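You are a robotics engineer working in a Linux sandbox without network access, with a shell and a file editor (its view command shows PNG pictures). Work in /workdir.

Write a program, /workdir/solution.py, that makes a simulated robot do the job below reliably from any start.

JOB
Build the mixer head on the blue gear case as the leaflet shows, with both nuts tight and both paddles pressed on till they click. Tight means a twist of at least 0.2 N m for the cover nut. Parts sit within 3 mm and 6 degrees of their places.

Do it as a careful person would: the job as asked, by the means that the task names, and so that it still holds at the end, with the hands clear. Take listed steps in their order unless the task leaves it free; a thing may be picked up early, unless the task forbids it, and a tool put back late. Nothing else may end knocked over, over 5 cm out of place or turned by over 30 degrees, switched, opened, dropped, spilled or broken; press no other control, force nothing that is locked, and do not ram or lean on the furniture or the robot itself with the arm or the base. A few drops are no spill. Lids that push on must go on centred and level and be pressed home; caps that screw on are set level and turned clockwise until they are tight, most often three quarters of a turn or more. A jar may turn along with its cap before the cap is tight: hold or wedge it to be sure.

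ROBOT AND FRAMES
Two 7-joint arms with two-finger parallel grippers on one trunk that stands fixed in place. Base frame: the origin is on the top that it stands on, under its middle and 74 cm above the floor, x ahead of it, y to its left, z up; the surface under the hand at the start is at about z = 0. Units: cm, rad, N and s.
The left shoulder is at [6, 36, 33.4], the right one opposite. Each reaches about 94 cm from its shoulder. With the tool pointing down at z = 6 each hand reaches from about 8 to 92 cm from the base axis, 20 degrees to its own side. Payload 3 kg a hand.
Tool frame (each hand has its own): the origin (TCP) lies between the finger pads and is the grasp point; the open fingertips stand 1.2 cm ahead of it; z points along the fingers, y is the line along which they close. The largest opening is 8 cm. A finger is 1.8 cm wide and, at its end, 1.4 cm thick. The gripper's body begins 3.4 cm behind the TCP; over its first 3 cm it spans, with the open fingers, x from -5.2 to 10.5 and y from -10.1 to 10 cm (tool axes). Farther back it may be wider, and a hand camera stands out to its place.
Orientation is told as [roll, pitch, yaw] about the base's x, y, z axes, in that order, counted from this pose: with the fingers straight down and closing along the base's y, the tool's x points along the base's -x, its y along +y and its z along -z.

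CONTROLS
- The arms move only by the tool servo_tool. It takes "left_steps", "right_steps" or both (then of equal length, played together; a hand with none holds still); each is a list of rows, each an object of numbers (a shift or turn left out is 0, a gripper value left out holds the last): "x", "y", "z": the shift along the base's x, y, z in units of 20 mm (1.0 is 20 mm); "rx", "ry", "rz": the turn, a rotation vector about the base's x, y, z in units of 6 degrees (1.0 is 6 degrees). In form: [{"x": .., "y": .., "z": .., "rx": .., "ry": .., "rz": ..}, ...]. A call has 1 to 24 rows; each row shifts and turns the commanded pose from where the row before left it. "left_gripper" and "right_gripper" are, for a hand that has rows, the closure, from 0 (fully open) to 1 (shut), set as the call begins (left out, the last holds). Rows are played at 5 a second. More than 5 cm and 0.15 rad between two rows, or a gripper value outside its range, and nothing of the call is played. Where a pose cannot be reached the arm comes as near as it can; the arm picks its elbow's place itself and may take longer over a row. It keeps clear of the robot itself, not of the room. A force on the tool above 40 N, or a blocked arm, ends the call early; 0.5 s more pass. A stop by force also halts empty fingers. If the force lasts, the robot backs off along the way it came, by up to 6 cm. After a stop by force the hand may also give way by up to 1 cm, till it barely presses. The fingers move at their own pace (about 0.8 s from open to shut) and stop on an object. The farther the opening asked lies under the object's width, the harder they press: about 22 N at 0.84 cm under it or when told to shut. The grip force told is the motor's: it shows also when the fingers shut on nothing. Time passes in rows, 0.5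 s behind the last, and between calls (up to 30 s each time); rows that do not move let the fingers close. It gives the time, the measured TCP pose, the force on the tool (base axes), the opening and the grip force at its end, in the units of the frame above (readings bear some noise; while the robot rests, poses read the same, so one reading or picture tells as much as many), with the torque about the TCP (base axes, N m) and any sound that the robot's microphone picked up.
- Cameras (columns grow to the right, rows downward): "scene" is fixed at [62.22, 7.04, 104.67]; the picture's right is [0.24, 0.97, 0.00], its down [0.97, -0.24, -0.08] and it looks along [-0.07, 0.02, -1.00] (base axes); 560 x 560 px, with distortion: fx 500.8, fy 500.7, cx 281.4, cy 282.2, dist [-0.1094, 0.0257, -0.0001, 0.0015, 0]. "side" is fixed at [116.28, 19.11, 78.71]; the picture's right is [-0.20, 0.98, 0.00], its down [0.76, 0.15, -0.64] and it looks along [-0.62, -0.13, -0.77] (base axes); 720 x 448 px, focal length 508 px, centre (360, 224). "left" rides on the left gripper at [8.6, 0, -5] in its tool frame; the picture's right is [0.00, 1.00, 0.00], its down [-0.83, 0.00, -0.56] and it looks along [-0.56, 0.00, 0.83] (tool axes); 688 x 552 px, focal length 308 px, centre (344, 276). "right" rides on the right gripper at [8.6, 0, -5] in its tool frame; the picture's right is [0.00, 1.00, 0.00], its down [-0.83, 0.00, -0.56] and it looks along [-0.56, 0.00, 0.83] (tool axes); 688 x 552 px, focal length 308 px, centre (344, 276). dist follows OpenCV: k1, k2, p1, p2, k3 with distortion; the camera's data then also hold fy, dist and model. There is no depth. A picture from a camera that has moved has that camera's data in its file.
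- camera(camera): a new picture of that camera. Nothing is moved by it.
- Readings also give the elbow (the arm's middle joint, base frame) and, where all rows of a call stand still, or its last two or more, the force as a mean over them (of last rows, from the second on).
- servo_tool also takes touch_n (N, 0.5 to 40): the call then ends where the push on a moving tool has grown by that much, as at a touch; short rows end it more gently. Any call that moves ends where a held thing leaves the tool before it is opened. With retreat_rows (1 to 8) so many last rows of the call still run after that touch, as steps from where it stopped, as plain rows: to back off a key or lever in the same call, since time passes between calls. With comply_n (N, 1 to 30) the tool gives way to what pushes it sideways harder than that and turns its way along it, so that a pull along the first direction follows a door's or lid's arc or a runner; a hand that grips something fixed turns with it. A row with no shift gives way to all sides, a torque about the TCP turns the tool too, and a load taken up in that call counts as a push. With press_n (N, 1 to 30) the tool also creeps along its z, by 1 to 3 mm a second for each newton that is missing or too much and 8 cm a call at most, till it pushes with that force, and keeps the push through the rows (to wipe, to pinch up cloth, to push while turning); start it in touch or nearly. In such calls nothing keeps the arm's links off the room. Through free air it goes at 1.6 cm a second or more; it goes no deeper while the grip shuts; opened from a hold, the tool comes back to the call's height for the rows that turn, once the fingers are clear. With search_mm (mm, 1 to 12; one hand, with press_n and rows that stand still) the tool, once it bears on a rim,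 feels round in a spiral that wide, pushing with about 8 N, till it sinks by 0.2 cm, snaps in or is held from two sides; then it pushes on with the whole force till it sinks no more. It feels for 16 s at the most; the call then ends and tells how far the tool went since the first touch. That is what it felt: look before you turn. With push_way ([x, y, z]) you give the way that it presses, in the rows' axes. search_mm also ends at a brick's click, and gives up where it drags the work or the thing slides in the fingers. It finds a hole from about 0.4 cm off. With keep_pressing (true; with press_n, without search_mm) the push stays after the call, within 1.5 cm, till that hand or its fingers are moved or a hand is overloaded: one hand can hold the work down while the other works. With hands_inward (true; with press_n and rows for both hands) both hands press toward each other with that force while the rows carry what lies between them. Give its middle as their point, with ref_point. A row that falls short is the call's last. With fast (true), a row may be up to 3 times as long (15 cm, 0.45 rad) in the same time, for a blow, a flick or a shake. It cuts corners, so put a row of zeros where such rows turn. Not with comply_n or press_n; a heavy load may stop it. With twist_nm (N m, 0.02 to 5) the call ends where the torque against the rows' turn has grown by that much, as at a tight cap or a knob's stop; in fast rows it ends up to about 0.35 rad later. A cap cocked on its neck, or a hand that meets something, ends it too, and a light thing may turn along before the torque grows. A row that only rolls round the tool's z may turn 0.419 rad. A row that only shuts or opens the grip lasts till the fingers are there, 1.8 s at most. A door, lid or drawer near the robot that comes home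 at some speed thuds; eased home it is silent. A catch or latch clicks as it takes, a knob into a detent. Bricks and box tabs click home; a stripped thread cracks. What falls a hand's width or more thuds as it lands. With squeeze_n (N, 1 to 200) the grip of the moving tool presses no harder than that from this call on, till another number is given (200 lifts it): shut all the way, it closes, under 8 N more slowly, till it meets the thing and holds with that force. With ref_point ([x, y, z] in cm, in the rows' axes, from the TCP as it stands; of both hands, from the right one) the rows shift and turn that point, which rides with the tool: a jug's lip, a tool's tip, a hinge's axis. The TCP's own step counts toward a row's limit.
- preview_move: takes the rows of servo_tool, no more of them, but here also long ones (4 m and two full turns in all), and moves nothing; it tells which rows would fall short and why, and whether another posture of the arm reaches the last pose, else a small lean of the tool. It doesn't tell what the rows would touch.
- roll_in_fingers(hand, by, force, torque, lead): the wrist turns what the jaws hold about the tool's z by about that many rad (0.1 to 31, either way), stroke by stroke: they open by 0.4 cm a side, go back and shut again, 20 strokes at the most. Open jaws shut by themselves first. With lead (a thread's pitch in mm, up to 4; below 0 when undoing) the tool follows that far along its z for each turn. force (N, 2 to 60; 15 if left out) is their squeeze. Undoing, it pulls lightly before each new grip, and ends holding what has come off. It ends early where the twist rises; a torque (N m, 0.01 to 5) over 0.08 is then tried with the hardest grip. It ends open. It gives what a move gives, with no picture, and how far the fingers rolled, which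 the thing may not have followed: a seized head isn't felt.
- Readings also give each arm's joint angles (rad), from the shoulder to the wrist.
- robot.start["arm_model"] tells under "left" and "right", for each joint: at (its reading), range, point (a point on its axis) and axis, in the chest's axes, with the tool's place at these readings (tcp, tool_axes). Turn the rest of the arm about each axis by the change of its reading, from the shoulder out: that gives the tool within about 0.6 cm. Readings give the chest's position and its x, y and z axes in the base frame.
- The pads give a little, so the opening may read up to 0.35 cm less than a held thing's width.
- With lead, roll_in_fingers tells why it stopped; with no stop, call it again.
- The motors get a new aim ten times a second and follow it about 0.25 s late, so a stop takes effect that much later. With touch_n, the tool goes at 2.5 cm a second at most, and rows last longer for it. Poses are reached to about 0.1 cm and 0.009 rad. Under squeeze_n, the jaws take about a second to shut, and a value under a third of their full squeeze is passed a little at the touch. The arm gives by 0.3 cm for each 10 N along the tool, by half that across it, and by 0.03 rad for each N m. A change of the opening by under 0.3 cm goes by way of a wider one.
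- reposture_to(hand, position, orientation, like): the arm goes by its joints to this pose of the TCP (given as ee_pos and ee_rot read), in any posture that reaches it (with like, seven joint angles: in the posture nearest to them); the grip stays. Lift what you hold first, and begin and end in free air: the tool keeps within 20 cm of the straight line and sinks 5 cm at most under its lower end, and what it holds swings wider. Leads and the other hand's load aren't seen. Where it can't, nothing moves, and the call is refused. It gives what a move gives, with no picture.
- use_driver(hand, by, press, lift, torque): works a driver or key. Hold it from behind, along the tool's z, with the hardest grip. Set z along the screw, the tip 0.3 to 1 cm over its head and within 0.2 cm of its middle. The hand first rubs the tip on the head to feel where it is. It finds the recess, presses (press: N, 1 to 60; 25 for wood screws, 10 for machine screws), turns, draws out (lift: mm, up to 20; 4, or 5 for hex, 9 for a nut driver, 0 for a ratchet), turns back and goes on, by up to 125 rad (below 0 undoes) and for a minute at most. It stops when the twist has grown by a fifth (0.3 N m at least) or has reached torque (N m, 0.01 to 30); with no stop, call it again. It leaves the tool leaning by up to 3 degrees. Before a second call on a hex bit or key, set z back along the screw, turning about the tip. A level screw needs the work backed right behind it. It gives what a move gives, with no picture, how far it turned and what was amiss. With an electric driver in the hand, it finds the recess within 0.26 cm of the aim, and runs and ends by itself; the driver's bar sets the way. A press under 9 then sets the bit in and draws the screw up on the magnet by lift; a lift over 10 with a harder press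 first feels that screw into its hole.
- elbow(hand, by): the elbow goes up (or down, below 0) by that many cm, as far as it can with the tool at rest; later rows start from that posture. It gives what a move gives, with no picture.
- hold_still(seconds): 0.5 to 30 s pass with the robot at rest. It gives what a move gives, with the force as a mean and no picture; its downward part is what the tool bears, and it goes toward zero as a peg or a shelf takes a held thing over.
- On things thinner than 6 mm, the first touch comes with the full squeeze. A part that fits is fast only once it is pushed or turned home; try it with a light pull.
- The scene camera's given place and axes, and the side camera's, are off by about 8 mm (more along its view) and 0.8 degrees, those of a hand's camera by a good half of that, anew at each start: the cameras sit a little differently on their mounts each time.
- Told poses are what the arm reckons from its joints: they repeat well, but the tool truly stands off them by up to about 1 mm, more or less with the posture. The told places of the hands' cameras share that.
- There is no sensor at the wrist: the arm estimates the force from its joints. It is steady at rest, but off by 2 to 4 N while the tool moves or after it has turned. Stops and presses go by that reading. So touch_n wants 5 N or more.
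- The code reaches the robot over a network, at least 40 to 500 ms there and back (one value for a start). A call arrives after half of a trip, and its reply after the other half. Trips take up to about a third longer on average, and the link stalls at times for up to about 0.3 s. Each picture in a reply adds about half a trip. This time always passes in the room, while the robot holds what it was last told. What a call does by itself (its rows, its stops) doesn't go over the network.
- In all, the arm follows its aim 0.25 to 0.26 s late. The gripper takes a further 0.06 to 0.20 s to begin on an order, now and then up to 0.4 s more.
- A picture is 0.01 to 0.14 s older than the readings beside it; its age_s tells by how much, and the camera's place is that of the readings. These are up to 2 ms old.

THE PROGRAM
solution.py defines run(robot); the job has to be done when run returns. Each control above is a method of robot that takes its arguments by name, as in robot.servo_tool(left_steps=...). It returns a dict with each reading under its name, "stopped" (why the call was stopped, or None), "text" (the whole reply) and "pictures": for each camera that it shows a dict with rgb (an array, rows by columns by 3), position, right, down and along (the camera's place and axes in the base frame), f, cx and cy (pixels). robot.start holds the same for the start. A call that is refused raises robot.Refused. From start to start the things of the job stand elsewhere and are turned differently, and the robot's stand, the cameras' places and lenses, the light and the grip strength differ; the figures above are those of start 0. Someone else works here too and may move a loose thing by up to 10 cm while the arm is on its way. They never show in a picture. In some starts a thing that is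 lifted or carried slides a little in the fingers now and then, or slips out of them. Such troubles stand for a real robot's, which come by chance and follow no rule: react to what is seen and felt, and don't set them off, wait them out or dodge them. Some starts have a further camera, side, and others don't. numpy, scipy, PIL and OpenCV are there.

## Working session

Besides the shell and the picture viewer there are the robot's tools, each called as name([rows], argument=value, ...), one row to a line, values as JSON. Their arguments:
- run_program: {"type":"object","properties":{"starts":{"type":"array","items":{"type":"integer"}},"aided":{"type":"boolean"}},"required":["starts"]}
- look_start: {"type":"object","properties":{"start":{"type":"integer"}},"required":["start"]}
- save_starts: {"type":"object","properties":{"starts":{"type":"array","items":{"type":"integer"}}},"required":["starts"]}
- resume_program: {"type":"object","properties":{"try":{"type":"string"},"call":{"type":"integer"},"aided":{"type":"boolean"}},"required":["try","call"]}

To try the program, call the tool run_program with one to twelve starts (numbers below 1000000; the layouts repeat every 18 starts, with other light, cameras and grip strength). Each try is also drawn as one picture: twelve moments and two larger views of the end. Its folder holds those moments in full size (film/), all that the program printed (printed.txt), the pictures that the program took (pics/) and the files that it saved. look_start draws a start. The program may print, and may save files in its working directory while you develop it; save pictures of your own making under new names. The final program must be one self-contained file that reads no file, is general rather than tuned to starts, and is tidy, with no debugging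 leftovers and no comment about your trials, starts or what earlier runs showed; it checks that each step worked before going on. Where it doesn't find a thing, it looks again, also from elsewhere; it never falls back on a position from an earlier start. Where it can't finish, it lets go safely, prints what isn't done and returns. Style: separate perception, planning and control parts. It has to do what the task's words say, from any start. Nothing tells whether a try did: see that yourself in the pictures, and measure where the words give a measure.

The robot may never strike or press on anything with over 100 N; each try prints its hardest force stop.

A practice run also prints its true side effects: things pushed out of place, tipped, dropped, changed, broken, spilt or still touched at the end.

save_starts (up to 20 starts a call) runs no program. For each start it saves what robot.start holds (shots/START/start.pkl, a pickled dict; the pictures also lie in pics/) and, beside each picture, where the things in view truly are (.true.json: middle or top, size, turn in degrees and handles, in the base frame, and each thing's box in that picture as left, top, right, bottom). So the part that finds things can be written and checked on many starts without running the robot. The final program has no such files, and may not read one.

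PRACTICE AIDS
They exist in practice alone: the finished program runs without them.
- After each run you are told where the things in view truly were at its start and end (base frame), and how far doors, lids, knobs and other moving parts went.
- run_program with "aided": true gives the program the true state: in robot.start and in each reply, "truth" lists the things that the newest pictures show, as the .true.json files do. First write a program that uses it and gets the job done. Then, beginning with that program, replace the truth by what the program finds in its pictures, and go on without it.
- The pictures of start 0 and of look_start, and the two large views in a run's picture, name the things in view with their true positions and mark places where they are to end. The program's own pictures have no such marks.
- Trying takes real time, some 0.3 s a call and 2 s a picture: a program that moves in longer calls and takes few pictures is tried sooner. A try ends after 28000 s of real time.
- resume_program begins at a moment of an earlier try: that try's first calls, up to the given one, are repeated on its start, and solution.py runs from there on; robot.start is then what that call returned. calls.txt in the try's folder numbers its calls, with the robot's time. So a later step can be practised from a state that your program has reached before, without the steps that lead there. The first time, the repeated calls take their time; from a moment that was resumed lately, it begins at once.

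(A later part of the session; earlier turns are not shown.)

```bash
cd /workdir && cat src/60_grasps.py src/70_control.py
```

```text
PLAY = 1.2              # how much wider than the part the fingers open to take it
RELEASE_PLAY = 0.6      # and to let it go
TIP_HEIGHT = 0.17       # the least height of the fingertips over the table
NUT_SWING = 2.45        # how far the tool swings to either side to turn a nut
LEANS = np.radians(np.arange(-55, 56, 5))


@dataclass
class Grasp:
    """A grip on a part, with the tool at a yaw and leaning about its closing line."""
    grip: Grip
    yaw: float
    lean: float
    play: float = PLAY
    cost: float = 0.0

    @property
    def opening(self):
        return self.grip.width + self.grip.askew + self.play

    def pose_on(self, part):
        """The tool's pose, with the middle of the pads on the part and the fingertips clear of the table."""
        axis, closing = part.pose[:3, 2], heading(self.yaw + TURN / 4)
        axes = rotation(self.lean * closing) @ rotation(self.yaw * Z) @ TOOL_DOWN
        pad = grid((-FINGER_HALF_WIDTH, FINGER_HALF_WIDTH), [0], (-0.9, 0.7)) @ axes.T
        height = part.shape.height / 2 if self.grip.use == "fetch" else self.grip.tip - (pad @ axis).min()
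        middle = part.pose[:3, 3] + height * axis + self.grip.offset * closing
        floor = apply(part.pose, part.shape.skin)[:, 2].min()
        middle[2] = max(middle[2], max(floor, 0) + TIP_HEIGHT - pad[:, 2].min())
        return make_pose(middle - (FINGER_TIP - 0.7) * axes[:, 2], axes)

    def load(self, part):
        """The part as the hand will hold it."""
        held = inverse(self.pose_on(part)) @ part.pose
        turn = wrap(np.arctan2(-held[1, 0], held[1, 1]), np.pi) if self.grip.spins == ASKEW else 0
        return replace(part, pose=held @ upright(0, 0, 0, turn), grip=self.grip)


def stands(part):
    return tilt_of(part.pose) < 0.15


def grasp_yaws(part, grip, count=32):
    """The tool's yaws at which the fingers close level and square to the part's axis."""
    if grip.use in ("right", "fetch") if stands(part) else grip.spins == ASKEW:
        return []
    if grip.spins:
        lines = heading(np.array(grip.spins) + TURN / 4) @ part.pose[:3, :3].T
    elif np.sin(tilt_of(part.pose)) > 0.15 and grip.use != "fetch":
        lines = np.outer((1, -1), unit(np.cross(part.pose[:3, 2], Z)))
    else:
        return np.arange(count) * TURN / count
    return [np.arctan2(y, x) - TURN / 4 for x, y, z in lines if abs(z) < 0.3]


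def stand_off(part, pose):
    """How far the tool has to rise from a grasp for the fingertips to be over the part."""
    return apply(part.pose, part.shape.skin)[:, 2].max() + 1.3 - apply(pose, finger_balls(0)[:, :3])[:, 2].min()


def raised(places, height):
    return places + np.multiply.outer(height, np.eye(6)[2])


def closes_on(part, poses, grip):
    """For each pose of the tool, whether the pads come to bear on the part where the grip wants them."""
    filling = hand_balls(grip.width + grip.askew + RELEASE_PLAY)
    pads = grid(either_way(0.6, 0.3), either_way(grip.width / 2, grip.width / 2), np.arange(-0.7, 1, 0.2))
    gaps = part.distance(apply(poses, pads[pads[:, 1] != 0])).min(1) * (grip.use != "fetch")
    return (np.min(part.distance(apply(poses, filling[:, :3])) - filling[:, 3], 1) > 0.05) & (gaps < 0.1)


def hidden_share(part, tool, things):
    """How much of the part the things hide from the hand's camera."""
    return np.any([thing.hides(apply(part.pose, part.shape.flesh[:30]), apply(tool, CAMERA)) for thing in things], 0).mean()


def possible_grasps(chain, part, things, leans):
    """The grasps that the arm can come down to, each with its cost."""
    found = []
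    for rank, grip in enumerate(part.kind.grips):
        grasps = [Grasp(grip, yaw, lean) for yaw in grasp_yaws(part, grip) for lean in leans]
        for play in (PLAY, RELEASE_PLAY):
            if not grasps or grip.width + grip.askew + play > FULL_OPENING:
                continue
            poses = np.array([grasp.pose_on(part) for grasp in grasps])
            places, filling = chain.place_of(poses), hand_balls(grip.width + grip.askew + play)
            rises = np.array([stand_off(part, pose) for pose in poses])
            costs = np.where(closes_on(part, poses, grip), 0, np.inf)
            for share in (0, 0.5, 1):
                left = np.isfinite(costs)
                costs[left] = np.maximum(costs[left], awkwardness(chain, raised(places, share * rises)[left], filling, things))
            costs += rank + 3 * (PLAY - play)
            found += [replace(grasp, play=play, cost=cost + 5 * grasp.lean ** 2 + 3 * hidden_share(part, pose, things))
                      for grasp, pose, cost in zip(grasps, poses, costs) if np.isfinite(cost)]
            grasps = [grasp for grasp, cost in zip(grasps, costs) if np.isinf(cost)]
    return found


def turned(pose, step):
    return np.array([pose @ upright(0, 0, 0, yaw) for yaw in np.arange(0, TURN - 0.01, step)])


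def seat_choices(chain, load, seat, things):
    """The turns of a seat that suit a held part, and what it costs to bring it to each."""
    poses = turned(seat, load.kind.period or TURN / 32)
    places, filling = chain.place_of(poses @ inverse(load.pose)), hand_balls(load.grip.width + RELEASE_PLAY)
    costs = np.max([awkwardness(chain, raised(places, load.kind.short + rise), filling, things) for rise in (0.4, 1.5)], 0)
    if load.kind is NUTS:
        costs += np.minimum(costs, 10).mean() + 2 * np.abs(chain.swing(places) - NUT_SWING)
    return poses, costs


def next_grasps(part):
    """Poses of the tool from which a part can be fitted if it stands, and else be turned toward standing."""
    grips, leans = (part.kind.grips[:1], [0]) if stands(part) else (part.kind.grips[:2], [-0.7, 0.7])
    poses = [Grasp(grip, yaw, lean).pose_on(part) for grip in grips for yaw in grasp_yaws(part, grip, 8) for lean in leans]
    return [pose for pose in poses if pose[:2, 2] @ part.pose[:2, 2] < 0.01]


def resting_tilt(kind, tilt):
    """The tilt into which a part tips when it is let go on the table."""
    return 0 if tilt <= kind.teeter else min(kind.tumbles or [0], key=lambda tumble: abs(tumble - tilt))


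def at_rest(kind, pose):
    skin, tilt = apply(pose, kind.shape.skin), tilt_of(pose)
    turn = (tilt - resting_tilt(kind, tilt)) * unit(np.cross(pose[:3, 2], Z))
    return moved(pose, turn=turn, about=skin[skin[:, 2].argmin()])


class Spots:
    """The best free spots of the table round the case, as places to set down a part that comes from `origin`."""
    YAWS = np.arange(0, TURN, TURN / 12)

    def __init__(self, kind, origin, middle, chains, things):
        self.kind, self.chains, self.things = kind, chains, things
        self.regrip_costs = lru_cache(None)(self.regrip_costs)
        points = middle + grid(either_way(32, 4), either_way(32, 4), [0])
        free = np.min([thing.distance(points + Z) - 2 * thing.berth for thing in things], 0)
        free -= np.ptp(kind.shape.box, axis=0).max() / 2
        usable = (free > 1.2) & (norm(points - middle) < 33) & (points[:, 0] > 18)
        self.points = points[usable]
        drawbacks = np.maximum(0, 5 - free[usable]) ** 2 / 3 + norm(self.points - middle) / 20
        drawbacks += norm(self.points - origin) / 20
        best = np.argsort(drawbacks + np.minimum(self.regrip_costs(0, 0), self.regrip_costs(0, TURN / 4)))[:40]
        self.points, self.drawbacks = self.points[best], drawbacks[best]
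        self.regrip_costs.cache_clear()

    def costs(self, chain, tools, width):
        """For each pose of the tool, told from a spot, its cost at each spot."""
        poses = make_pose(self.points + 0.1 * Z) @ np.array(tools)[:, None]
        costs = awkwardness(chain, chain.place_of(poses.reshape(-1, 4, 4)), hand_balls(width + PLAY), self.things)
        return costs.reshape(len(tools), len(self.points))

    def regrip_costs(self, tilt, yaw):
        """For each spot, what it costs to take up again a part that rests there."""
        part = Part(self.kind.shape, resting(self.kind.shape, np.zeros(3), tilt, yaw), kind=self.kind)
        return np.min([self.costs(chain, next_grasps(part), self.kind.grips[0].width) for chain in self.chains], (0, 1))

    def drawback(self, tilt):
        rest = resting_tilt(self.kind, tilt)
        return 15 * rest + 10 * abs(tilt - rest) + 20 * (abs(tilt - rest) > self.kind.teeter)

    def choices(self, chain, load):
        """Poses at which to let a held part go, and the cost of each."""
        if load.grip.use == "fetch":
            level_line, tilts = np.cross(load.pose[2, :3], Z), self.kind.tumbles
        else:
            level_line, tilts = load.pose[1], sorted([*np.arange(0, np.pi, 0.15), *self.kind.tumbles], key=self.drawback)
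        width = load.grip.width + load.grip.askew * (load.grip.use == "fetch")
        roll, filling = np.arctan2(level_line[1], level_line[0]), hand_balls(width + PLAY)
        poses, costs = [make_pose([Z])], [np.array([np.inf])]
        for tilt, spin in itertools.product(tilts, (-roll, np.pi - roll)):
            stances = np.array([resting(load.shape, np.zeros(3), tilt, yaw, spin) for yaw in self.YAWS])
            tools, rest = stances @ inverse(load.pose), resting_tilt(self.kind, tilt)
            if self.drawback(tilt) < np.concatenate(costs).min() and room_for_balls(tools[0], filling, []).min() > -0.05:
                yaws = self.YAWS if rest else wrap(self.YAWS + spin, np.pi).round(1) * (self.kind is PADDLES)
                later = np.array([self.regrip_costs(rest, yaw) for yaw in yaws])
                poses.append((make_pose(self.points) @ stances[:, None]).reshape(-1, 4, 4))
                costs.append(np.ravel(self.costs(chain, tools, width) + 1.5 * np.minimum(later, 30)
                                      + self.drawbacks + self.drawback(tilt)))
        return np.concatenate(poses), np.concatenate(costs)


def free_swing(chain, posture, place, swing, filling, things):
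    """How far the upright tool can turn on the spot toward that swing, with hand and arm clear of the things."""
    turns = np.linspace(0, swing - chain.swing(place), 30)
    poses = tool_pose(place + np.outer(turns, np.eye(6)[5]))
    postures = chain.follow(posture, poses[None])[0][0]
    rooms = (room_for(chain.link_centres(postures), chain.balls[:, 3] + ARM_BERTH, things),
             room_for_balls(poses, filling[filling[:, 3] >= 1], things) - 0.5,
             np.minimum(postures - chain.limits[0], chain.limits[1] - postures) - 0.08)
    free = np.all([np.all(room >= np.minimum(room[0], 0), 1) for room in rooms], 0)
    return turns[np.cumprod(free).sum() - 1]


# ======================================================================================================================
# Control
# ======================================================================================================================

class Setback(Exception):
    """A step didn't work out. It may if it is tried anew."""


class NoWay(Setback):
    """The arm found no route and has stayed in free air."""


class Link:
    """The robot, with its newest readings and the sounds that it has heard."""

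    def __init__(self, robot):
        self.robot = robot
        self.readings = dict(robot.start)
        self.sounds = []

    def call(self, control, **arguments):
        try:
            reply = getattr(self.robot, control)(**arguments)
        except self.robot.Refused as refusal:
            raise Setback(f"{control} was refused: {refusal}") from refusal
        self.readings.update(reply)
        if "heard" in reply:
            self.sounds.append(str(reply["heard"]))
        return reply

    def view(self, camera):
        return View(self.call("camera", camera=camera)["pictures"][camera])


class Arm:
    """One arm with its gripper and camera. `aim` is the pose that the rows sent so far have commanded."""
    MOST_ROWS = 24

    def __init__(self, link, name):
        self.link, self.name = link, name
        chest = make_pose(link.readings["chest position"], np.transpose(link.readings["chest axes"]))
        self.chain = Chain(link.readings["arm_model"][name], chest)
        self.aim = self.pose
        self.camera_shift = apply(self.pose, CAMERA) - link.view(name).eye
        self.mount = None
        self.load = None

    def read(self, name):
        return np.array(self.link.readings[f"{self.name}_{name}"], float)

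    @property
    def pose(self):
        return make_pose(self.read("ee_pos"), Rotation.from_euler("xyz", self.read("ee_rot")).as_matrix() @ TOOL_DOWN)

    @property
    def place(self):
        return self.chain.place_of(self.aim)

    @property
    def opening(self):
        return float(self.read("gripper_width"))

    @property
    def holds(self):
        return self.load is not None and self.opening > self.load.grip.width - 0.4

    def look(self):
        """A picture of the hand's camera, whose told place is shifted to agree with the tool's."""
        view = self.link.view(self.name)
        view.told, view.tool = moved(view.told, self.camera_shift), self.pose
        view.pose = view.told if self.mount is None else view.told @ self.mount
        view.screens = [Thing(fingers(round(self.opening, 1)), self.pose)]
        return view

    def rows(self, poses):
        steps = [np.concatenate(difference(a, b)) for a, b in zip([self.aim, *poses], poses)]
        units = np.repeat([2, np.radians(6)], 3)
        return {f"{self.name}_steps": [dict(zip(("x", "y", "z", "rx", "ry", "rz"), (s / units).tolist())) for s in steps]}

    def play(self, poses, opening=None, **options):
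        """Goes through the poses, one a row. Tells whether it was stopped by the touch or twist that was asked for."""
        if opening is not None:
            options[f"{self.name}_gripper"] = float(np.clip(1 - opening / FULL_OPENING, 0, 1))
        for batch in np.array_split(np.array(poses), -(-len(poses) // self.MOST_ROWS)):
            reply = self.link.call("servo_tool", **self.rows(batch), **options)
            stop = reply["stopped"] or ("a pose was out of reach" if "out of reach" in reply["text"] else "")
            if "row's line" in stop:
                row = norm((batch - self.pose)[:, :3, 3]).argmin()
                way = unit(difference([self.aim, *batch][row], batch[row])[0])
                self.aim = moved(batch[row], way * (way @ difference(batch[row], self.pose)[0]))
            else:
                self.aim = self.pose if stop else batch[-1]
            if "asked" in stop or "passed its limit" in stop and "touch_n" in options:
                return True
            if stop:
                raise Setback(f"the {self.name} arm didn't get through ({stop})")
        return False

    def eased(self, corners, stride, turn=0.14):
        """Poses along the legs between places, with a soft start and stop on each."""
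        poses = []
        for a, b in zip(corners, corners[1:]):
            strides = max(norm(b[:3] - a[:3]) / stride, (norm(b[3:5] - a[3:5]) + abs(b[5] - a[5])) / turn)
            if strides > 1e-6:
                paces = np.r_[0.3, 0.7, np.ones(int(strides) - 1), 0.7, 0.3] if strides > 1 else np.ones(2)
                poses.extend(tool_pose(a + np.outer(np.cumsum(paces) / paces.sum(), b - a)))
        return poses or [self.aim]

    def follow(self, corners, stride=4.5, **options):
        """Goes through free air by way of these places."""
        self.play(self.eased([self.place, *corners], stride), **options)
        self.aim = moved(self.aim, *[0.25 * off for off in difference(self.aim, self.pose)])

    def rise(self, height, stride=1.2):
        """Lifts the empty hand straight up."""
        above = raised(self.place, height)
        try:
            self.follow([above], stride)
        except Setback:     # a finger that still touched something ends the move as it comes off
            self.follow([above], stride)

    def in_reach(self, corners):
        """Asks the robot itself whether it can go by way of these places."""
        legs = zip([self.place, *corners], corners)
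        places = np.vstack([np.linspace(a, b, min(5, int(effort(b - a) / 12) + 2))[1:] for a, b in legs])
        return "fall short" not in self.link.call("preview_move", **self.rows(tool_pose(places)))["text"]

    def reposture(self):
        """Brings the elbow back to its usual place."""
        postures, _ = usual_postures(self.chain, self.place[None])
        self.link.call("reposture_to", hand=self.name, position=self.read("ee_pos").tolist(),
                       orientation=self.read("ee_rot").tolist(), like=postures[0].tolist())
        self.aim = self.pose

    def route_to(self, goal, things, opening=None, onward=(), by_model=True):
        filling = hand_balls(self.opening, self.load)
        if opening is not None:
            filling = np.vstack([filling, finger_balls(opening)])
        posture = self.read("joint angles") if by_model else None
        routes = find_routes(self.chain, posture, self.place, goal, filling, things, onward)
        return next((list(route[1:]) for route in routes if self.in_reach([*route[1:], *onward])), None)

    def travel(self, goal, things, onward=(), opening=None):
        """Goes round the things to a place, in a posture from which it can go on through the `onward` places."""
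        stride = 4.5 if self.load is None else 3.0
        route = self.route_to(goal, things, opening, onward)
        if not route:
            bearing = np.clip(self.chain.bearing(goal), -0.8, 0.8)
            open_air = np.r_[self.chain.shoulder + 50 * heading(bearing) + 6 * Z, 0, 0, bearing + self.chain.middle_yaw]
            detour = self.route_to(open_air, things) or self.route_to(open_air, things, by_model=False)
            if detour:
                self.follow(detour, stride)
                self.reposture()
                route = self.route_to(goal, things, opening, onward)
        if not route:
            raise NoWay(f"the {self.name} arm finds no way to {np.round(goal[:3])}")
        self.follow(route, stride, opening=opening)

    def set_fingers(self, opening):
        self.play([self.aim], opening)
        for _ in range(3):
            before = self.opening
            if abs(before - opening) < 0.15 or self.read("grip_force") > 10:
                break
            self.play([self.aim] * 2)
            if abs(self.opening - before) < 0.03:
                break

    def feel(self, shift, force, stride=0.25):
        """Moves till the push has grown by `force`, or by the whole shift. Tells whether it touched."""
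        count = int(norm(shift) / stride) + 1
        return self.play([moved(self.aim, shift * (i + 1) / count) for i in range(count)], touch_n=force)

    def wriggle(self, radius, twist, depth):
        """Bears down and circles ever wider, twisting to and fro, to let a part find its way in."""
        centre = self.aim
        about = centre[:3, 3] if self.load is None else (centre @ self.load.pose)[:3, 3]
        circling = [moved(centre, radius * min(1, 0.3 + i / 12) * heading(i * TURN / 8) - depth * Z,
                          twist * np.sin(i * TURN / 5) * Z, about) for i in range(17)]
        self.play([moved(centre, -depth * Z), *circling, moved(centre, -depth * Z)], touch_n=25)
```

```bash
cd /workdir && cat src/80_bench.py src/85_handling.py
```

```text
# ======================================================================================================================
# The job
# ======================================================================================================================

class Bench:
    """The arms and what is known of the things round them. One arm works at a time; the other waits at its side."""

    def __init__(self, robot):
        self.link = Link(robot)
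        self.arms = [Arm(self.link, name) for name in ("left", "right")]
        self.working = None
        self.fixtures = [Thing(TRUNK, make_pose(), 0.2)]
        self.fixtures += [Thing(ARM_STAND, upright(*arm.chain.shoulder[:2]), 0.2) for arm in self.arms]
        self.case = self.leaflet = None
        self.parts = []
        self.refuted = []

    @property
    def able(self):
        return [arm for arm in self.arms if arm.mount is not None]

    def things(self, *but):
        return [thing for thing in (*self.fixtures, self.case, self.leaflet, *self.parts) if thing and thing not in but]

    @staticmethod
    def waiting_place(arm, swing=0.6):
        bearing = swing * arm.chain.side
        return np.r_[arm.chain.shoulder + 42 * heading(bearing) + 9 * Z, 0, 0, bearing + arm.chain.middle_yaw]

    def use(self, arm):
        """Sends the other arm aside, or both if none is given."""
        if self.working not in (arm, None):
            self.working.travel(self.waiting_place(self.working), self.things())
            self.working.reposture()
        self.working = arm

    def overview(self, camera):
        """A picture from a fixed camera, with the arms blanked out."""
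        view = self.link.view(camera)
        for arm in self.arms:
            view.cover(arm.chain.link_centres(arm.read("joint angles")), arm.chain.balls[:, 3] + 2)
            view.cover(apply(arm.pose, HAND_BALLS[:, :3]), HAND_BALLS[:, 3] + 3)
        return view

    def find_landmarks(self):
        """Lifts the arms out of the picture and finds the case and the leaflet roughly."""
        cameras = [camera for camera in ("scene", "side") if camera in self.link.robot.start["pictures"]]
        for swing, camera in itertools.product((0.6, 1.0), cameras):
            for arm in self.arms:
                aside = self.waiting_place(arm, swing)
                arm.follow([np.r_[arm.place[:2], aside[2], arm.place[3:]], aside], opening=FULL_OPENING)
            view = self.overview(camera)
            middle = find_blue(view)
            leaflet = None if middle is None else find_leaflet(view, middle)
            if leaflet is not None:
                self.case, self.leaflet = Thing(PLATED_CASE, make_pose(middle), 3), Thing(LEAFLET, leaflet, 4)
                return view
        raise Setback("the gear case and the leaflet weren't found")

    def measure_case(self, arm):
        """Circles the case, to learn where it stands and how the hand's camera sits. Gives the pictures."""
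        self.use(arm)
        middle, views = apply(self.case.pose, CASE.middle), []
        for distance, turn, angle in ((27, 0, 0.45), (16, -2.3, 0.5), (14, -0.8, 0.55), (20, 0.8, 0.3), (15, 2.3, 0.55)):
            yaw = arm.chain.bearing(middle) + arm.chain.middle_yaw + turn
            places = np.array([viewing_place(middle, distance + more, yaw, angle) for more in (0, 2, 4, 8)])
            for place in places[awkwardness(arm.chain, places, hand_balls(FULL_OPENING), self.things()) < 0.3][:1]:
                arm.travel(place, self.things(), opening=FULL_OPENING)
                views.append(arm.look())
                found = find_case(middle, views[-1]) if self.case.berth else None
                if found is not None:
                    self.case = Thing(PLATED_CASE, upright(*found[:2, 3], 0, yaw_of(found)))
                    middle = apply(self.case.pose, CASE.middle)
        if self.case.berth or len(views) < 3:
            raise Setback(f"the {arm.name} camera got no good look at the gear case")
        mount, case = calibrate(views, self.case.pose, [0.6, 0.6, 0.9, 0.01, 0.01, 0.01], [2, 2, 0.05])
        for view in views:
            view.pose = view.told @ mount
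        note("calibrated", arm.name, len(views), mount[:3, 3], case[:2, 3], round(support(CASE, case, views), 2))
        if support(CASE, case, views) < 0.45:
            raise Setback(f"the {arm.name} camera's pictures of the gear case don't agree")
        arm.mount, self.case.pose = mount, case
        return views

    def look_at_case(self, arm, *newcomers):
        """A picture of the hand's camera, set true by the case and the fitted parts, and how far off it was."""
        view = arm.look()
        fitted = [Thing(CASE, self.case.pose), *[part for part in self.parts if part.fitted and part not in newcomers]]
        off = displacement(fitted, view, [*newcomers, *[part for part in self.parts if not part.fitted]])
        view.pose, view.tool = moved(view.pose, -off), moved(view.tool, -off)
        return view, off

    def work_area(self, spacing):
        """Points of the table top round the case."""
        points = grid(np.arange(-52, 52, spacing), np.arange(-34, 34, spacing), [0.5])
        points = points @ self.leaflet.pose[:3, :3].T + self.case.pose[:3, 3]
        free = np.all([thing.distance(points) > 0.5 for thing in (*self.fixtures, self.leaflet)], 0)
        return points[free & (points[:, 0] > -4) & (points[:, 0] < 102)]

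    def survey(self, arm, points, views, most):
        """Takes pictures until each point is in two of them, as far as this arm gets. Gives the new ones."""
        self.use(arm)
        screens, new = [*self.fixtures, self.case, self.leaflet], []
        wanted = np.full(len(points), 2) - sum(in_good_view(view.tool, points, screens) for view in views)
        for place in plan_survey(arm.chain, arm.place, points, wanted, screens, most):
            with suppress(Setback):
                arm.travel(place, self.things(), opening=FULL_OPENING)
                new.append(arm.look())
        return new

    def place_leaflet(self, overview):
        """Finds the leaflet more closely, now that the case shows how the fixed camera truly sits."""
        mount, _ = calibrate([overview], self.case.pose, [0.8, 0.8, 1.5] + [0.014] * 3, [0] * 3)
        overview.pose = overview.told @ mount
        leaflet = find_leaflet(overview, self.case.pose[:3, 3])
        if leaflet is not None:
            self.leaflet = Thing(LEAFLET, leaflet, 1.5)

    def get_to_know(self):
        """Finds the case, the leaflet and the parts. An arm whose camera can't be set true takes no further part."""
        overview, views = self.find_landmarks(), []
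        for arm in sorted(self.arms, key=lambda arm: -self.leaflet.distance(arm.chain.shoulder)):
            with suppress(Setback):
                views += self.measure_case(arm)
                if self.able == [arm]:
                    self.place_leaflet(overview)
                points = self.work_area(4)
                nearer = np.argmin([norm(points - other.chain.shoulder) for other in self.arms], 0)
                views += self.survey(arm, points[nearer == self.arms.index(arm)], views, 8)
        if not self.able:
            raise Setback("neither hand's camera got a good look at the gear case")
        self.parts = Finder(views, self.work_area(2), self.things()).find([PADDLE_HOLDER, *self.missing()], nooks=[])
        note("found", len(self.parts), "missing", [kind.name for kind in self.missing()])

    def missing(self):
        """The kinds of the parts whose places aren't known, once for each such part."""
        known = [part.kind for part in self.parts] + [arm.load.kind for arm in self.arms if arm.load]
        return [kind for kind in STEPS for _ in kind.seats[known.count(kind):]]

    def search_for_missing(self, near=None, radius=14):
        """Looks round a point, or else thoroughly all over the bench, for the parts whose places aren't known."""
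        points, views = self.work_area(2), []
        points[norm(points[:, :2] - self.case.pose[:2, 3]) < 6.5, 2] = levels_near(self.case.middle, self.things()).min()
        points = points if near is None else points[norm(points[:, :2] - near[:2]) < radius]
        on_case = apply(self.case.pose, grid((-3.5, 0, 3.5), (-4, 0, 4), [0]))
        arms = sorted(self.able, key=lambda arm: arm is not self.working)
        for arm in arms:
            if self.missing() and len(points):
                views += self.survey(arm, points[::3], views, 8)
                nooks = on_case if near is None and arm is arms[-1] else None
                self.parts += Finder(views, points, self.things()).find(self.missing(), nooks, self.refuted)
        note("searched", near, "missing", [kind.name for kind in self.missing()], self.parts[-1].middle, round(tilt_of(self.parts[-1].pose), 2))

    def lose(self, part):
        """Forgets where a part was thought to be, and looks for it round there."""
        self.parts.remove(part)
        self.refuted.append(part.middle)
        self.search_for_missing(part.middle)


@dataclass
class Plan:
    """Which arm takes a part how, and whether it goes to its seat or first to a better spot of the table."""
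    arm: Arm
    part: Part
    grasp: Grasp
    cost: float
    to_seat: bool = True


def cheapest(plans):
    return min([plan for plan in plans if plan and np.isfinite(plan.cost)], key=lambda plan: plan.cost, default=None)


class Handler:
    """Picks parts up and sets them down."""
    LOOKOUT = 10.5      # a height of the tool at which the fingers pass over any loose part

    def __init__(self, bench):
        self.bench = bench
        self.refused = []
        self.dice = np.random.default_rng(0)

    def grasps(self, part, leans):
        """Plans for all grasps on the part, the cheapest first."""
        plans = []
        for arm in self.bench.able:
            for grasp in possible_grasps(arm.chain, part, self.bench.things(part), leans):
                place = arm.chain.place_of(grasp.pose_on(part))
                failed = sum(6 * np.exp(-effort(place - other) / 6) + 3 * np.exp(-norm((place - other)[:2]) / 6)
                             for by, other in self.refused if by is arm)
                plans.append(Plan(arm, part, grasp, grasp.cost + failed + 0.7 * (arm is not self.bench.working)))
        return sorted(plans, key=lambda plan: plan.cost)

    def plan_to_seat(self, part, seat):
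        """The best way to take a part straight to its seat with an upright tool, or None."""
        plans = [plan for plan in self.grasps(part, [0.0]) if plan.grasp.grip.use == "fit" and plan.cost < 6] if stands(part) else []
        for plan in plans:
            plan.cost += seat_choices(plan.arm.chain, plan.grasp.load(part), seat, self.bench.things(part))[1].min()
        return cheapest(plans)

    def spots(self, part, origin):
        bench = self.bench
        return Spots(part.kind, origin, bench.case.pose[:3, 3], [arm.chain for arm in bench.able], bench.things(part))

    def plan_to_table(self, part):
        """The best way to stand a part up on a free spot, or to come nearer to that, or None."""
        spots, best, tried = self.spots(part, part.middle), None, set()
        for plan in self.grasps(part, LEANS):
            load = plan.grasp.load(part)
            key = plan.arm.name, load.grip, round(np.arctan2(load.pose[0, 2], -load.pose[2, 2]) / 0.05)
            if key not in tried and plan.cost < (best.cost if best else np.inf):
                tried.add(key)
                cost = plan.cost + spots.choices(plan.arm.chain, load)[1].min()
                best = cheapest([best, replace(plan, cost=cost, to_seat=False)])
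        return best

    def confirm(self, part, views, radius):
        """Corrects the part's pose from new pictures, unless it is hidden in them. If it has gone, looks for it."""
        if all(hidden_share(part, view.tool, self.bench.things(part)) > 0.5 for view in views):
            return
        pose, score = locate(part, views, self.bench.things(part), radius)
        note("seen", part.kind.name, pose[:3, 3], "moved", difference(part.pose, pose)[0], "score", round(score, 2))
        if score < 0.35:
            self.bench.lose(part)
            raise Setback(f"the {part.kind.name} isn't where it was")
        part.pose = pose

    def aim_at(self, plan):
        """The place of the planned grasp on the part as it is now seen."""
        yaws = np.array(grasp_yaws(plan.part, plan.grasp.grip))
        if not len(yaws):
            raise Setback(f"the {plan.part.kind.name} doesn't lie as it seemed to")
        plan.grasp.yaw = yaws[np.abs(wrap(yaws - plan.grasp.yaw)).argmin()]
        return plan.arm.chain.place_of(plan.grasp.pose_on(plan.part))

    def approach(self, plan):
        """Brings the open fingers over the part, looking at it on the way down. Gives the place they came from."""
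        bench, arm, part = self.bench, plan.arm, plan.part
        bench.use(arm)
        place = self.aim_at(plan)
        rise = stand_off(part, tool_pose(place))
        rises = np.linspace(rise, max(rise + 2.5, self.LOOKOUT - place[2]), 6)
        costs = awkwardness(arm.chain, raised(place, rises), hand_balls(plan.grasp.opening), bench.things())
        lookout = rises[max(0, np.cumprod(costs < costs[0] + 1.5).sum() - 1)]
        try:
            arm.travel(raised(place, lookout), bench.things(), [place], plan.grasp.opening)
        except Setback:
            self.refused.append((arm, place))
            raise
        views, overhead = [arm.look()], arm.place
        self.confirm(part, views, 1.2)
        arm.follow([raised(self.aim_at(plan), rise)], 2.5)
        views.append(arm.look())
        if tilt_of(part.pose) > 0.04:
            self.confirm(part, views, 0.3)
            part.pose = settled(part, bench.things(part))
        self.confirm(part, views[-1:], 0.3)
        return overhead

    def close_in(self, plan, place):
        """Comes down round the part and shuts the fingers. Gives the grip that they have got."""
        arm, part = plan.arm, plan.part
        arm.play(arm.eased([arm.place, raised(place, arm.place[2] - place[2] - 0.6), place], 0.45), touch_n=11)
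        if arm.pose[2, 3] > place[2] + 0.25:
            raise Setback(f"the fingers met something over the {part.kind.name}")
        with suppress(Setback):
            arm.set_fingers(0)
            note("grip", arm.opening, arm.read("grip_force"), "off", difference(tool_pose(place), arm.pose))
            for grip in (plan.grasp.grip, *part.kind.grips * (not stands(part))):
                if grip.suits(arm.opening):
                    return grip
        arm.set_fingers(max(plan.grasp.opening, arm.opening + RELEASE_PLAY))
        raise Setback(f"the fingers didn't close on the {part.kind.name} as they should")

    def take(self, plan):
        """Grips the part and lifts it off what it rests on."""
        bench, arm, part = self.bench, plan.arm, plan.part
        overhead, place = self.approach(plan), self.aim_at(plan)
        try:
            grip = self.close_in(plan, place)
        except Setback:
            self.refused.append((arm, place))
            arm.rise(overhead[2] - arm.place[2], 2)
            raise
        bench.parts.remove(part)
        arm.load = replace(plan.grasp.load(part), grip=grip)
        arm.load.pose[::2, 3] = (inverse(arm.pose) @ part.pose)[::2, 3]
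        before = arm.load.pose
        arm.load.pose, score = pose_in_hand(arm.load, arm.look(), bench.things())
        note("held", before[:3, 3], difference(before, arm.load.pose)[0], round(score, 2))
        self.lift(arm)

    @staticmethod
    def lift(arm):
        """Raises the held part off the table, or off the peg that it may be on."""
        on_table = (arm.pose @ arm.load.pose)[2, 3] < 0.5
        arm.follow([raised(arm.place, 1.4 if on_table else arm.load.kind.entry + 1)], 0.7)

    def has_slid(self, arm, view):
        """Corrects the pose of the part in the fingers from a picture. Tells whether it has slid by much."""
        load, before = arm.load, arm.load.pose
        if not arm.holds:
            raise Setback(f"the {load.kind.name} has slipped out of the fingers")
        load.pose, steady_support = pose_in_hand(load, view, self.bench.parts)
        slid, slid_support = pose_after_slide(load, view)
        pixels = [view.project(apply(view.tool @ pose, load.shape.skin)) for pose in (load.pose, slid)]
        margin = 0.05 if norm(pixels[0] - pixels[1]).mean() > 3.5 else 0.15
        note("hold", difference(before, load.pose)[0], round(steady_support, 2), *difference(before, slid), round(slid_support, 2), "px %.1f" % norm(pixels[0] - pixels[1]).mean())
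        if steady_support > max(0.3, slid_support - margin):
            return False
        load.pose = slid
        return slid_support < 0.5 or norm(apply(slid, load.shape.skin) - apply(before, load.shape.skin)).max() > 0.25

    def bring(self, arm, poses, costs, height):
        """Carries the held part to `height` over the best of the poses that there is a way to. Gives that pose."""
        things, failure = self.bench.things(), Setback(f"there is no room to put the {arm.load.kind.name} down")
        places = arm.chain.place_of(poses @ inverse(arm.load.pose))
        costs = costs + effort(places - arm.place) / 45
        for _ in range(4):
            if np.isinf(costs.min()):
                break
            place, heights = places[costs.argmin()], height + np.arange(0, 9, 0.4)
            filling = hand_balls(arm.opening, arm.load)
            room = room_for_balls(tool_pose(raised(place, heights)), filling[filling[:, 3] < 1], things).min(1)
            try:
                arm.travel(raised(place, heights[np.argmax(np.minimum.accumulate(room[::-1])[::-1] > 1)]), things, [place])
            except NoWay as no_way:
                failure, costs = no_way, np.where(effort(places - place) < 6, np.inf, costs)
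                continue
            return poses[costs.argmin()]
        raise failure

    def release(self, arm, play):
        """Opens the fingers and lifts them off. Gives the part, at the pose at which it was let go."""
        part = replace(arm.load, pose=arm.pose @ arm.load.pose)
        arm.play([moved(arm.aim, (arm.pose[2, 3] - arm.aim[2, 3] + 0.06) * Z)])
        arm.set_fingers(arm.opening + play)
        arm.load = None
        self.bench.parts.append(part)
        arm.rise(stand_off(part, arm.pose) + 0.5)
        return part

    def set_down(self, arm):
        """Puts the held part on a free spot of the table, upright if that can be done."""
        load, spots = arm.load, self.spots(arm.load, arm.place[:3])
        for _ in range(3):
            spot = self.bring(arm, *spots.choices(arm.chain, load), 1.4)
            tool = spot @ inverse(load.pose)
            if load.grip.use == "fetch" or not self.has_slid(arm, arm.look()):
                break
        arm.feel((tool[2, 3] - 0.1 - arm.aim[2, 3]) * Z, 7, 0.15)
        self.release(arm, PLAY).pose = at_rest(load.kind, spot)

    def free_hand(self):
        """After a setback, sets down what the working hand still holds, or looks for what it has lost."""
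        arm = self.bench.working
        for _ in range(2):
            if arm.holds:
                with suppress(Setback):
                    self.lift(arm)
                    self.set_down(arm)
        if arm.holds:
            with suppress(Setback):
                arm.feel(-(arm.pose @ arm.load.pose)[2, 3] * Z, 11)
                self.release(arm, RELEASE_PLAY)
        if arm.load:
            near, arm.load = (arm.pose @ arm.load.pose)[:3, 3], None
            arm.set_fingers(arm.opening + RELEASE_PLAY)
            arm.rise(max(4, self.LOOKOUT - arm.place[2]), 2)
            self.bench.search_for_missing(near)

    def poke(self, part, drag):
        """Presses lightly on the part's highest point with the shut fingers, and draws them along."""
        bench, skin = self.bench, apply(part.pose, part.shape.skin)
        aside = either_way(0.4, 0.4)
        poses = make_pose(skin[skin[:, 2].argmax()]) @ tool_pose(grid(aside, aside, [FINGER_TIP], [0], [0], Spots.YAWS))
        costs = np.array([sum(awkwardness(arm.chain, arm.chain.place_of(ends), hand_balls(0), bench.things(part))
                              for ends in (poses, make_pose(drag) @ poses)) + (arm is not bench.working) for arm in bench.able])
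        if np.isinf(costs.min()):
            raise Setback(f"no finger gets to the {part.kind.name}")
        arm = bench.able[costs.min(1).argmin()]
        place = arm.chain.place_of(poses[costs.min(0).argmin()])
        bench.use(arm)
        arm.travel(raised(place, 1.5), bench.things(), [place], opening=0)
        if arm.feel(-2.3 * Z, 7, 0.15):
            arm.feel(drag, 15)
        arm.rise(3)

    def nudge(self, part):
        """Drags a part that no grip gets hold of toward more room, and looks for it anew."""
        bench, drags = self.bench, 2 * heading(Spots.YAWS)
        path = apply(part.pose, part.shape.skin) + np.multiply.outer(np.linspace(0.25, 1, 4), drags)[:, :, None]
        room = room_beside(path + 0.3 * Z, 0, bench.things(part))
        with suppress(Setback):
            self.poke(part, drags[np.argmax(room.mean((0, 2)) + room.min((0, 2)) + self.dice.normal(0, 0.05, len(drags)))])
        bench.lose(part)
```

```bash
cd /workdir && cat src/90_assembly.py; cat dev/ed.py dev/hook.py dev/sum.sh
```

```text
class NutTurner:
    """Screws a nut down with the fingers, stroke by stroke. It begins with the fingers shut on the nut."""
    TIGHT = 0.2
    MOST_STROKES = 40

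    def __init__(self, bench, arm, nut, seat):
        self.bench, self.arm, self.nut, self.seat = bench, arm, nut, seat
        self.gap = nut.kind.short
        self.height = arm.place[2] - self.gap

    def free_turn(self, swing):
        arm = self.arm
        return free_swing(arm.chain, arm.read("joint angles"), arm.place, swing, HAND_BALLS, self.bench.things(self.nut))

    def turn(self, angle, sink, pace, **options):
        """Turns clockwise. Tells whether the twist stopped it."""
        shares = np.linspace(0, 1, int(angle / pace) + 2)[1:]
        return self.arm.play([moved(self.arm.aim, -sink * share * Z, -angle * share * Z) for share in shares], **options)

    def grip_anew(self):
        """Lets go, turns back, looks how far down the nut is and grips it again."""
        arm, nut = self.arm, self.nut
        arm.set_fingers(nut.grip.width + RELEASE_PLAY)
        turn = self.free_turn(NUT_SWING)
        back = np.r_[self.seat[:2, 3], self.height + self.gap, 0, 0, arm.place[5] + turn]
        arm.play(tool_pose(np.linspace(arm.place, back, int(abs(turn) / 0.4) + 2)[1:]), fast=True)
        pose, score = on_seat(nut.kind, self.seat, [arm.look()], self.bench.things(nut))
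        note("nut", round(self.gap, 3), "seen", (pose - self.seat)[:3, 3] * 10, round(score, 2), "lag", difference(arm.aim, arm.pose)[0], "turn %.1f" % turn)
        self.gap = pose[2, 3] - self.seat[2, 3]
        arm.set_fingers(0)
        if not arm.holds:
            raise Setback("the nut has come off its stud")

    def run_down(self):
        """Turns the nut till it sinks no more."""
        turned_idly, lowest = 0.0, self.gap
        for _ in range(self.MOST_STROKES):
            angle = max(0.0, -self.free_turn(-NUT_SWING))
            bite = 0.12 * (self.gap > self.nut.kind.short - 0.1)
            self.turn(angle, np.clip(self.gap, 0, PITCH * angle / TURN) + bite, 0.3 if self.gap > 0.15 else 0.2)
            self.gap = max(0, self.gap - PITCH * angle / TURN)
            self.grip_anew()
            turned_idly = 0.0 if self.gap < lowest - 0.05 else turned_idly + angle
            lowest = lowest if turned_idly else self.gap
            if turned_idly > 4 and self.gap < 0.15:
                return
            if turned_idly > 14:
                break
        raise Setback("the nut doesn't go down its thread")

    def tighten(self):
        """Turns on with the fingers sliding, the longer the weaker their grip, and tries the nut's twist."""
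        to_slide = max(3.0, 25 * min(1.5, 20 / self.arm.read("grip_force")) ** 2.5)
        for _ in range(self.MOST_STROKES):
            angle = max(0.0, -self.free_turn(-NUT_SWING))
            if to_slide > 0:
                self.turn(angle, 0, 0.2)
            elif self.turn(angle, 0, 0.05, twist_nm=self.TIGHT):
                return
            to_slide -= angle
            self.grip_anew()
        raise Setback("the nut doesn't get tight")


class Assembler:
    """Fits the parts to the case, step by step."""
    ATTEMPTS = 14
    HOME = 0.12         # a part is taken to be down when it seems to be no farther than this over its seat
    NEARLY = 0.25       # and when it goes no farther, this will do

    def __init__(self, bench):
        self.bench, self.handler = bench, Handler(bench)

    def loose(self, kind=None):
        return [part for part in self.bench.parts if part.kind.grips and not part.fitted and kind in (None, part.kind)]

    def plan(self, kind, seat):
        """The next move toward filling a seat: a part to the seat, or a part out of the way or to a better spot."""
        bench, handler = self.bench, self.handler
        if kind in bench.missing():
            bench.search_for_missing()
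        parts = sorted(self.loose(kind), key=lambda part: norm(part.middle - seat[:3, 3]))
        strays = [part for part in self.loose() if lies_on_case(part, bench.case)]
        burdens = [other for other in self.loose() if any(other is not part and rests_on(other, part) for part in parts)]
        parts = strays or burdens or parts
        plan = cheapest([handler.plan_to_seat(part, seat) for part in parts if part.kind is kind and len(strays) < 2])
        for part in parts:
            plan = plan or handler.plan_to_table(part)
        if plan is None:
            for part in parts[:1]:
                handler.nudge(part)
            raise Setback(f"no {kind.name} was found that a hand can take")
        return plan

    def line_up(self, arm, seat):
        """Holds the part just over its seat, by a picture that shows both. Gives the seat as this arm reckons it."""
        load = arm.load
        view, off = self.bench.look_at_case(arm, replace(load, pose=arm.pose @ load.pose))
        if self.handler.has_slid(arm, view):
            raise Setback(f"the {load.kind.name} has slid in the fingers")
        note("case", off, "lag", difference(arm.aim, arm.pose)[0])
        seat = moved(seat, off * (1, 1, 0))
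        hover = arm.chain.place_of(moved(seat, (load.kind.entry + 0.35) * Z) @ inverse(load.pose))
        arm.follow([raised(hover, max(0, arm.place[2] - hover[2] - 0.3)), hover], 1)
        return seat

    @staticmethod
    def gap(arm, seat):
        return (arm.pose @ arm.load.pose)[2, 3] - seat[2, 3] - arm.load.kind.short

    def lower(self, arm, seat, force=7):
        """Lowers the part till it meets something."""
        arm.feel(-max(0.1, self.gap(arm, seat) + 0.15 + arm.aim[2, 3] - arm.pose[2, 3]) * Z, force, 0.15)
        note("lower", round(self.gap(arm, seat), 2), ((arm.pose @ arm.load.pose) - seat)[:2, 3], arm.read("contact_force"))

    def work_in(self, arm, seat, radii=(0.1, 0.2, 0.3)):
        """Lowers the part, and wriggles it where it sticks, ever wider. Tells whether it got all the way down."""
        self.lower(arm, seat)
        radii = list(radii)
        while radii and self.gap(arm, seat) > self.HOME:
            before = self.gap(arm, seat)
            arm.wriggle(min(radii[0], before / 3), 0.05 / (1 + arm.load.grip.offset), 0.3 + arm.aim[2, 3] - arm.pose[2, 3])
            self.lower(arm, seat, 6)
            if self.gap(arm, seat) > before - 0.15:
                radii = radii[1:] if before > self.NEARLY else []
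        return self.gap(arm, seat) < self.NEARLY

    def key_on(self, arm, seat):
        """Turns the sun gear tooth by tooth till its hidden square hole meets the shaft."""
        way = -np.sign(arm.chain.swing(arm.place))
        for radius, tooth in itertools.product((0.1, 0.2), range(4)):
            hover = moved(seat, (arm.load.kind.entry + 0.2) * Z, way * tooth * TOOTH * Z) @ inverse(arm.load.pose)
            arm.follow([raised(arm.place, hover[2, 3] - arm.place[2]), arm.chain.place_of(hover)], 1)
            if self.work_in(arm, seat, [radius]):
                return True
        return False

    def press_on(self, arm, seat):
        """Presses a paddle down, ever harder, till it clicks."""
        sounds = self.bench.link.sounds
        sounds.clear()
        if not self.work_in(arm, seat) and self.gap(arm, seat) > 0.8:
            return False
        for _ in range(4):
            if any(word in sound for sound in sounds for word in ("snap", "click")):
                return True
            arm.feel(-0.2 * Z, 8, 0.1)
        return False

    def screw_on(self, arm, seat):
        if not self.work_in(arm, seat):
            return False
        turner = NutTurner(self.bench, arm, arm.load, seat)
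        turner.run_down()
        turner.tighten()
        return True

    def inspect(self, part, seat):
        """Looks at a part that was let go on its seat, from more sides if in doubt. Gives how far it stands proud."""
        bench, arm, views = self.bench, self.bench.working, []
        for swing in (None, -1.6, 1.6):
            if swing is not None:
                yaw = arm.chain.bearing(part.middle) + arm.chain.middle_yaw + swing
                with suppress(NoWay):
                    arm.travel(viewing_place(part.middle, 20, yaw, 0.6), bench.things(), opening=FULL_OPENING)
            views.append(bench.look_at_case(arm, part)[0])
            part.pose, score = on_seat(part.kind, seat, views, bench.things(part))
            proud = apply(part.pose, part.shape.skin)[:, 2].max() - seat[2, 3] - part.shape.height
            note("inspect", part.kind.name, *difference(seat, part.pose), "proud %.2f" % proud, round(score, 2))
            if score > 0.4 and proud < self.NEARLY:
                break
        if score < 0.35:
            bench.lose(part)
            raise Setback(f"the {part.kind.name} isn't on its seat")
        return proud

    def fit(self, arm, seat):
        """Puts the held part on its seat, lets go, and checks by eye that it is there."""
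        bench, kind = self.bench, arm.load.kind
        seat = self.handler.bring(arm, *seat_choices(arm.chain, arm.load, seat, bench.things()), kind.entry + 1)
        put_on = {SUN_GEAR: self.key_on, NUTS: self.screw_on, PADDLES: self.press_on}.get(kind, self.work_in)
        if not put_on(arm, self.line_up(arm, seat)):
            raise Setback(f"the {kind.name} doesn't go on")
        part = self.handler.release(arm, RELEASE_PLAY)
        taps = 3 * (kind is SEALING_RING)
        while self.inspect(part, seat) > self.NEARLY:
            if not taps:
                raise Setback(f"the {kind.name} isn't all the way down")
            self.handler.poke(part, -0.2 * Z)
            taps -= 1
        part.pose, part.fitted = upright(*seat[:3, 3], yaw_of(part.pose)), True
        note("FITTED", kind.name)

    def fill(self, kind, place):
        """Gets a part of that kind fitted at that place on the case."""
        seat = self.bench.case.pose @ place
        last = Setback(f"a {kind.name} was moved again and again without getting to its seat")
        for _ in range(self.ATTEMPTS):
            try:
                self.handler.free_hand()
                plan = self.plan(kind, seat)
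                note("PLAN", plan.part.kind.name, plan.part.middle, plan.arm.name, "yaw %.2f lean %.2f cost %.1f" % (plan.grasp.yaw, plan.grasp.lean, plan.cost), 'seat' if plan.to_seat else round(tilt_of(plan.part.pose), 2))
                self.handler.take(plan)
                if plan.to_seat:
                    self.fit(plan.arm, seat)
                    return
                self.handler.set_down(plan.arm)
            except Setback as setback:
                note("SETBACK", setback)
                last = setback
        self.handler.free_hand()
        raise last


def lies_on_case(part, case):
    skin = apply(inverse(case.pose) @ part.pose, part.shape.skin)
    return np.any((norm(skin[:, :2]) < 7) & (skin[:, 2] > 3))


def rests_on(part, other):
    """Whether some of the part lies closely over the other."""
    skin = apply(part.pose, part.shape.skin)
    under = min(other.distance(skin - depth * Z).min() for depth in (0.3, 0.6, 0.9))
    return under < -0.1 and (other.shape.span > part.shape.span or part.middle[2] > other.middle[2])


def run(robot):
    bench = Bench(robot)
    note(bench)
    to_do = [(kind, place) for kind in STEPS for place in kind.seats]
    try:
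        bench.get_to_know()
        assembler = Assembler(bench)
        while to_do:
            assembler.fill(*to_do[0])
            del to_do[0]
        print("The mixer head is built.")
    except Setback as setback:
        print(f"Gave up: {setback}. Not fitted: {', '.join(kind.name for kind, _ in to_do)}.")
    with suppress(Setback):
        bench.use(None)
def sub(f,a,b,n=1):
    import glob
    f=glob.glob(f'/workdir/src/{f}*.py')[0]; s=open(f).read(); assert s.count(a)==n,(f,a,s.count(a)); open(f,'w').write(s.replace(a,b))
def between(f,a,b,new):
    import glob
    f=glob.glob(f'/workdir/src/{f}*.py')[0]; s=open(f).read(); i=s.index(a); j=s.index(b,i+1) if b else len(s); open(f,'w').write(s[:i]+new+s[j:])


# ---- development hook
import pickle, time, traceback, resource
np.set_printoptions(suppress=True, precision=2, linewidth=200)
LOG = []
OUT = open('log.seq', 'wb')
_call = Link.call
def state_of(b):
    return dict(case=b.case and b.case.pose.copy(), parts=[(p.kind.name, p.pose.copy(), p.fitted) for p in b.parts],
                loads={a.name: a.load and (a.load.kind.name, a.load.pose.copy()) for a in b.arms},
                aims={a.name: a.aim for a in b.arms}, mounts={a.name: a.mount for a in b.able},
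                shifts={a.name: a.camera_shift for a in b.arms}, leaflet=b.leaflet and b.leaflet.pose)
def _logged(self, control, **k):
    t = time.time()
    o = _call(self, control, **k)
    r = {a: b for a, b in self.readings.items() if a not in ('pictures', 'arm_model', 'truth')}
    pics = {c: {**p, 'rgb': cv2.imencode('.png', p['rgb'])[1]} for c, p in (o.get('pictures') or {}).items()}
    LOG.append((r['clock'], time.time() - t))
    pickle.dump(dict(control=control, args=k, readings=r, pictures=pics, truth=o.get('truth'),
                     where=[f.name for f in traceback.extract_stack()[-12:-1]], state=state_of(BENCH[0]) if BENCH else None), OUT)
    OUT.flush()
    if control == 'preview_move' and 'every row' not in o['text']: print('   #%d PREVIEW' % len(LOG), o['text'][18:100])
    lines = [l[:150] for l in o['text'].split('\n') if 'heard' in l or 'out of reach' in l or 'leant' in l]
    stop = o.get('stopped') or ''
    if stop and 'as much as was asked' not in stop and 'amount asked' not in stop or lines:
        print('   #%d' % len(LOG), 'STOP', stop[:110], lines)
    return o
Link.call = _logged
_run = run
def run(robot):
    t = time.time()
    pickle.dump(dict(robot.start), OUT)
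    try: _run(robot)
    except Exception: print('CRASH', traceback.format_exc()[-1500:])
    print('calls', len(LOG), 'clock', LOG[-1][0], 'real %.0f' % (time.time() - t), 'in calls %.0f' % sum(l[1] for l in LOG), 'cpu %.0f' % time.process_time(), 'MB', resource.getrusage(0).ru_maxrss // 1000)
BENCH = []
def note(*a):
    if isinstance(a[0], Bench): BENCH.append(a[0]); return
    print('#%d %.0fs' % (len(LOG), LOG[-1][0]), *a, flush=True)
import builtins
PRINTED = open('notes.txt', 'w')
def print(*a, **k):
    builtins.print(*a, file=PRINTED, flush=True)
    if not str(a[0]).lstrip().startswith('#'): builtins.print(*a)
#!/bin/bash
cd /workdir; for d in runs/$1_start*; do echo "== $d $(grep -c PREVIEW $d/notes.txt) previews"; grep -E "SETBACK|STOP.*(limit|left the|block|reach)|searched|found|PLAN.*[0-9]$|CRASH|Gave|built|^calls|Error" $d/notes.txt | sed 's/; the commanded.*//; s/(the readings.*//' | cut -c1-170; done
```

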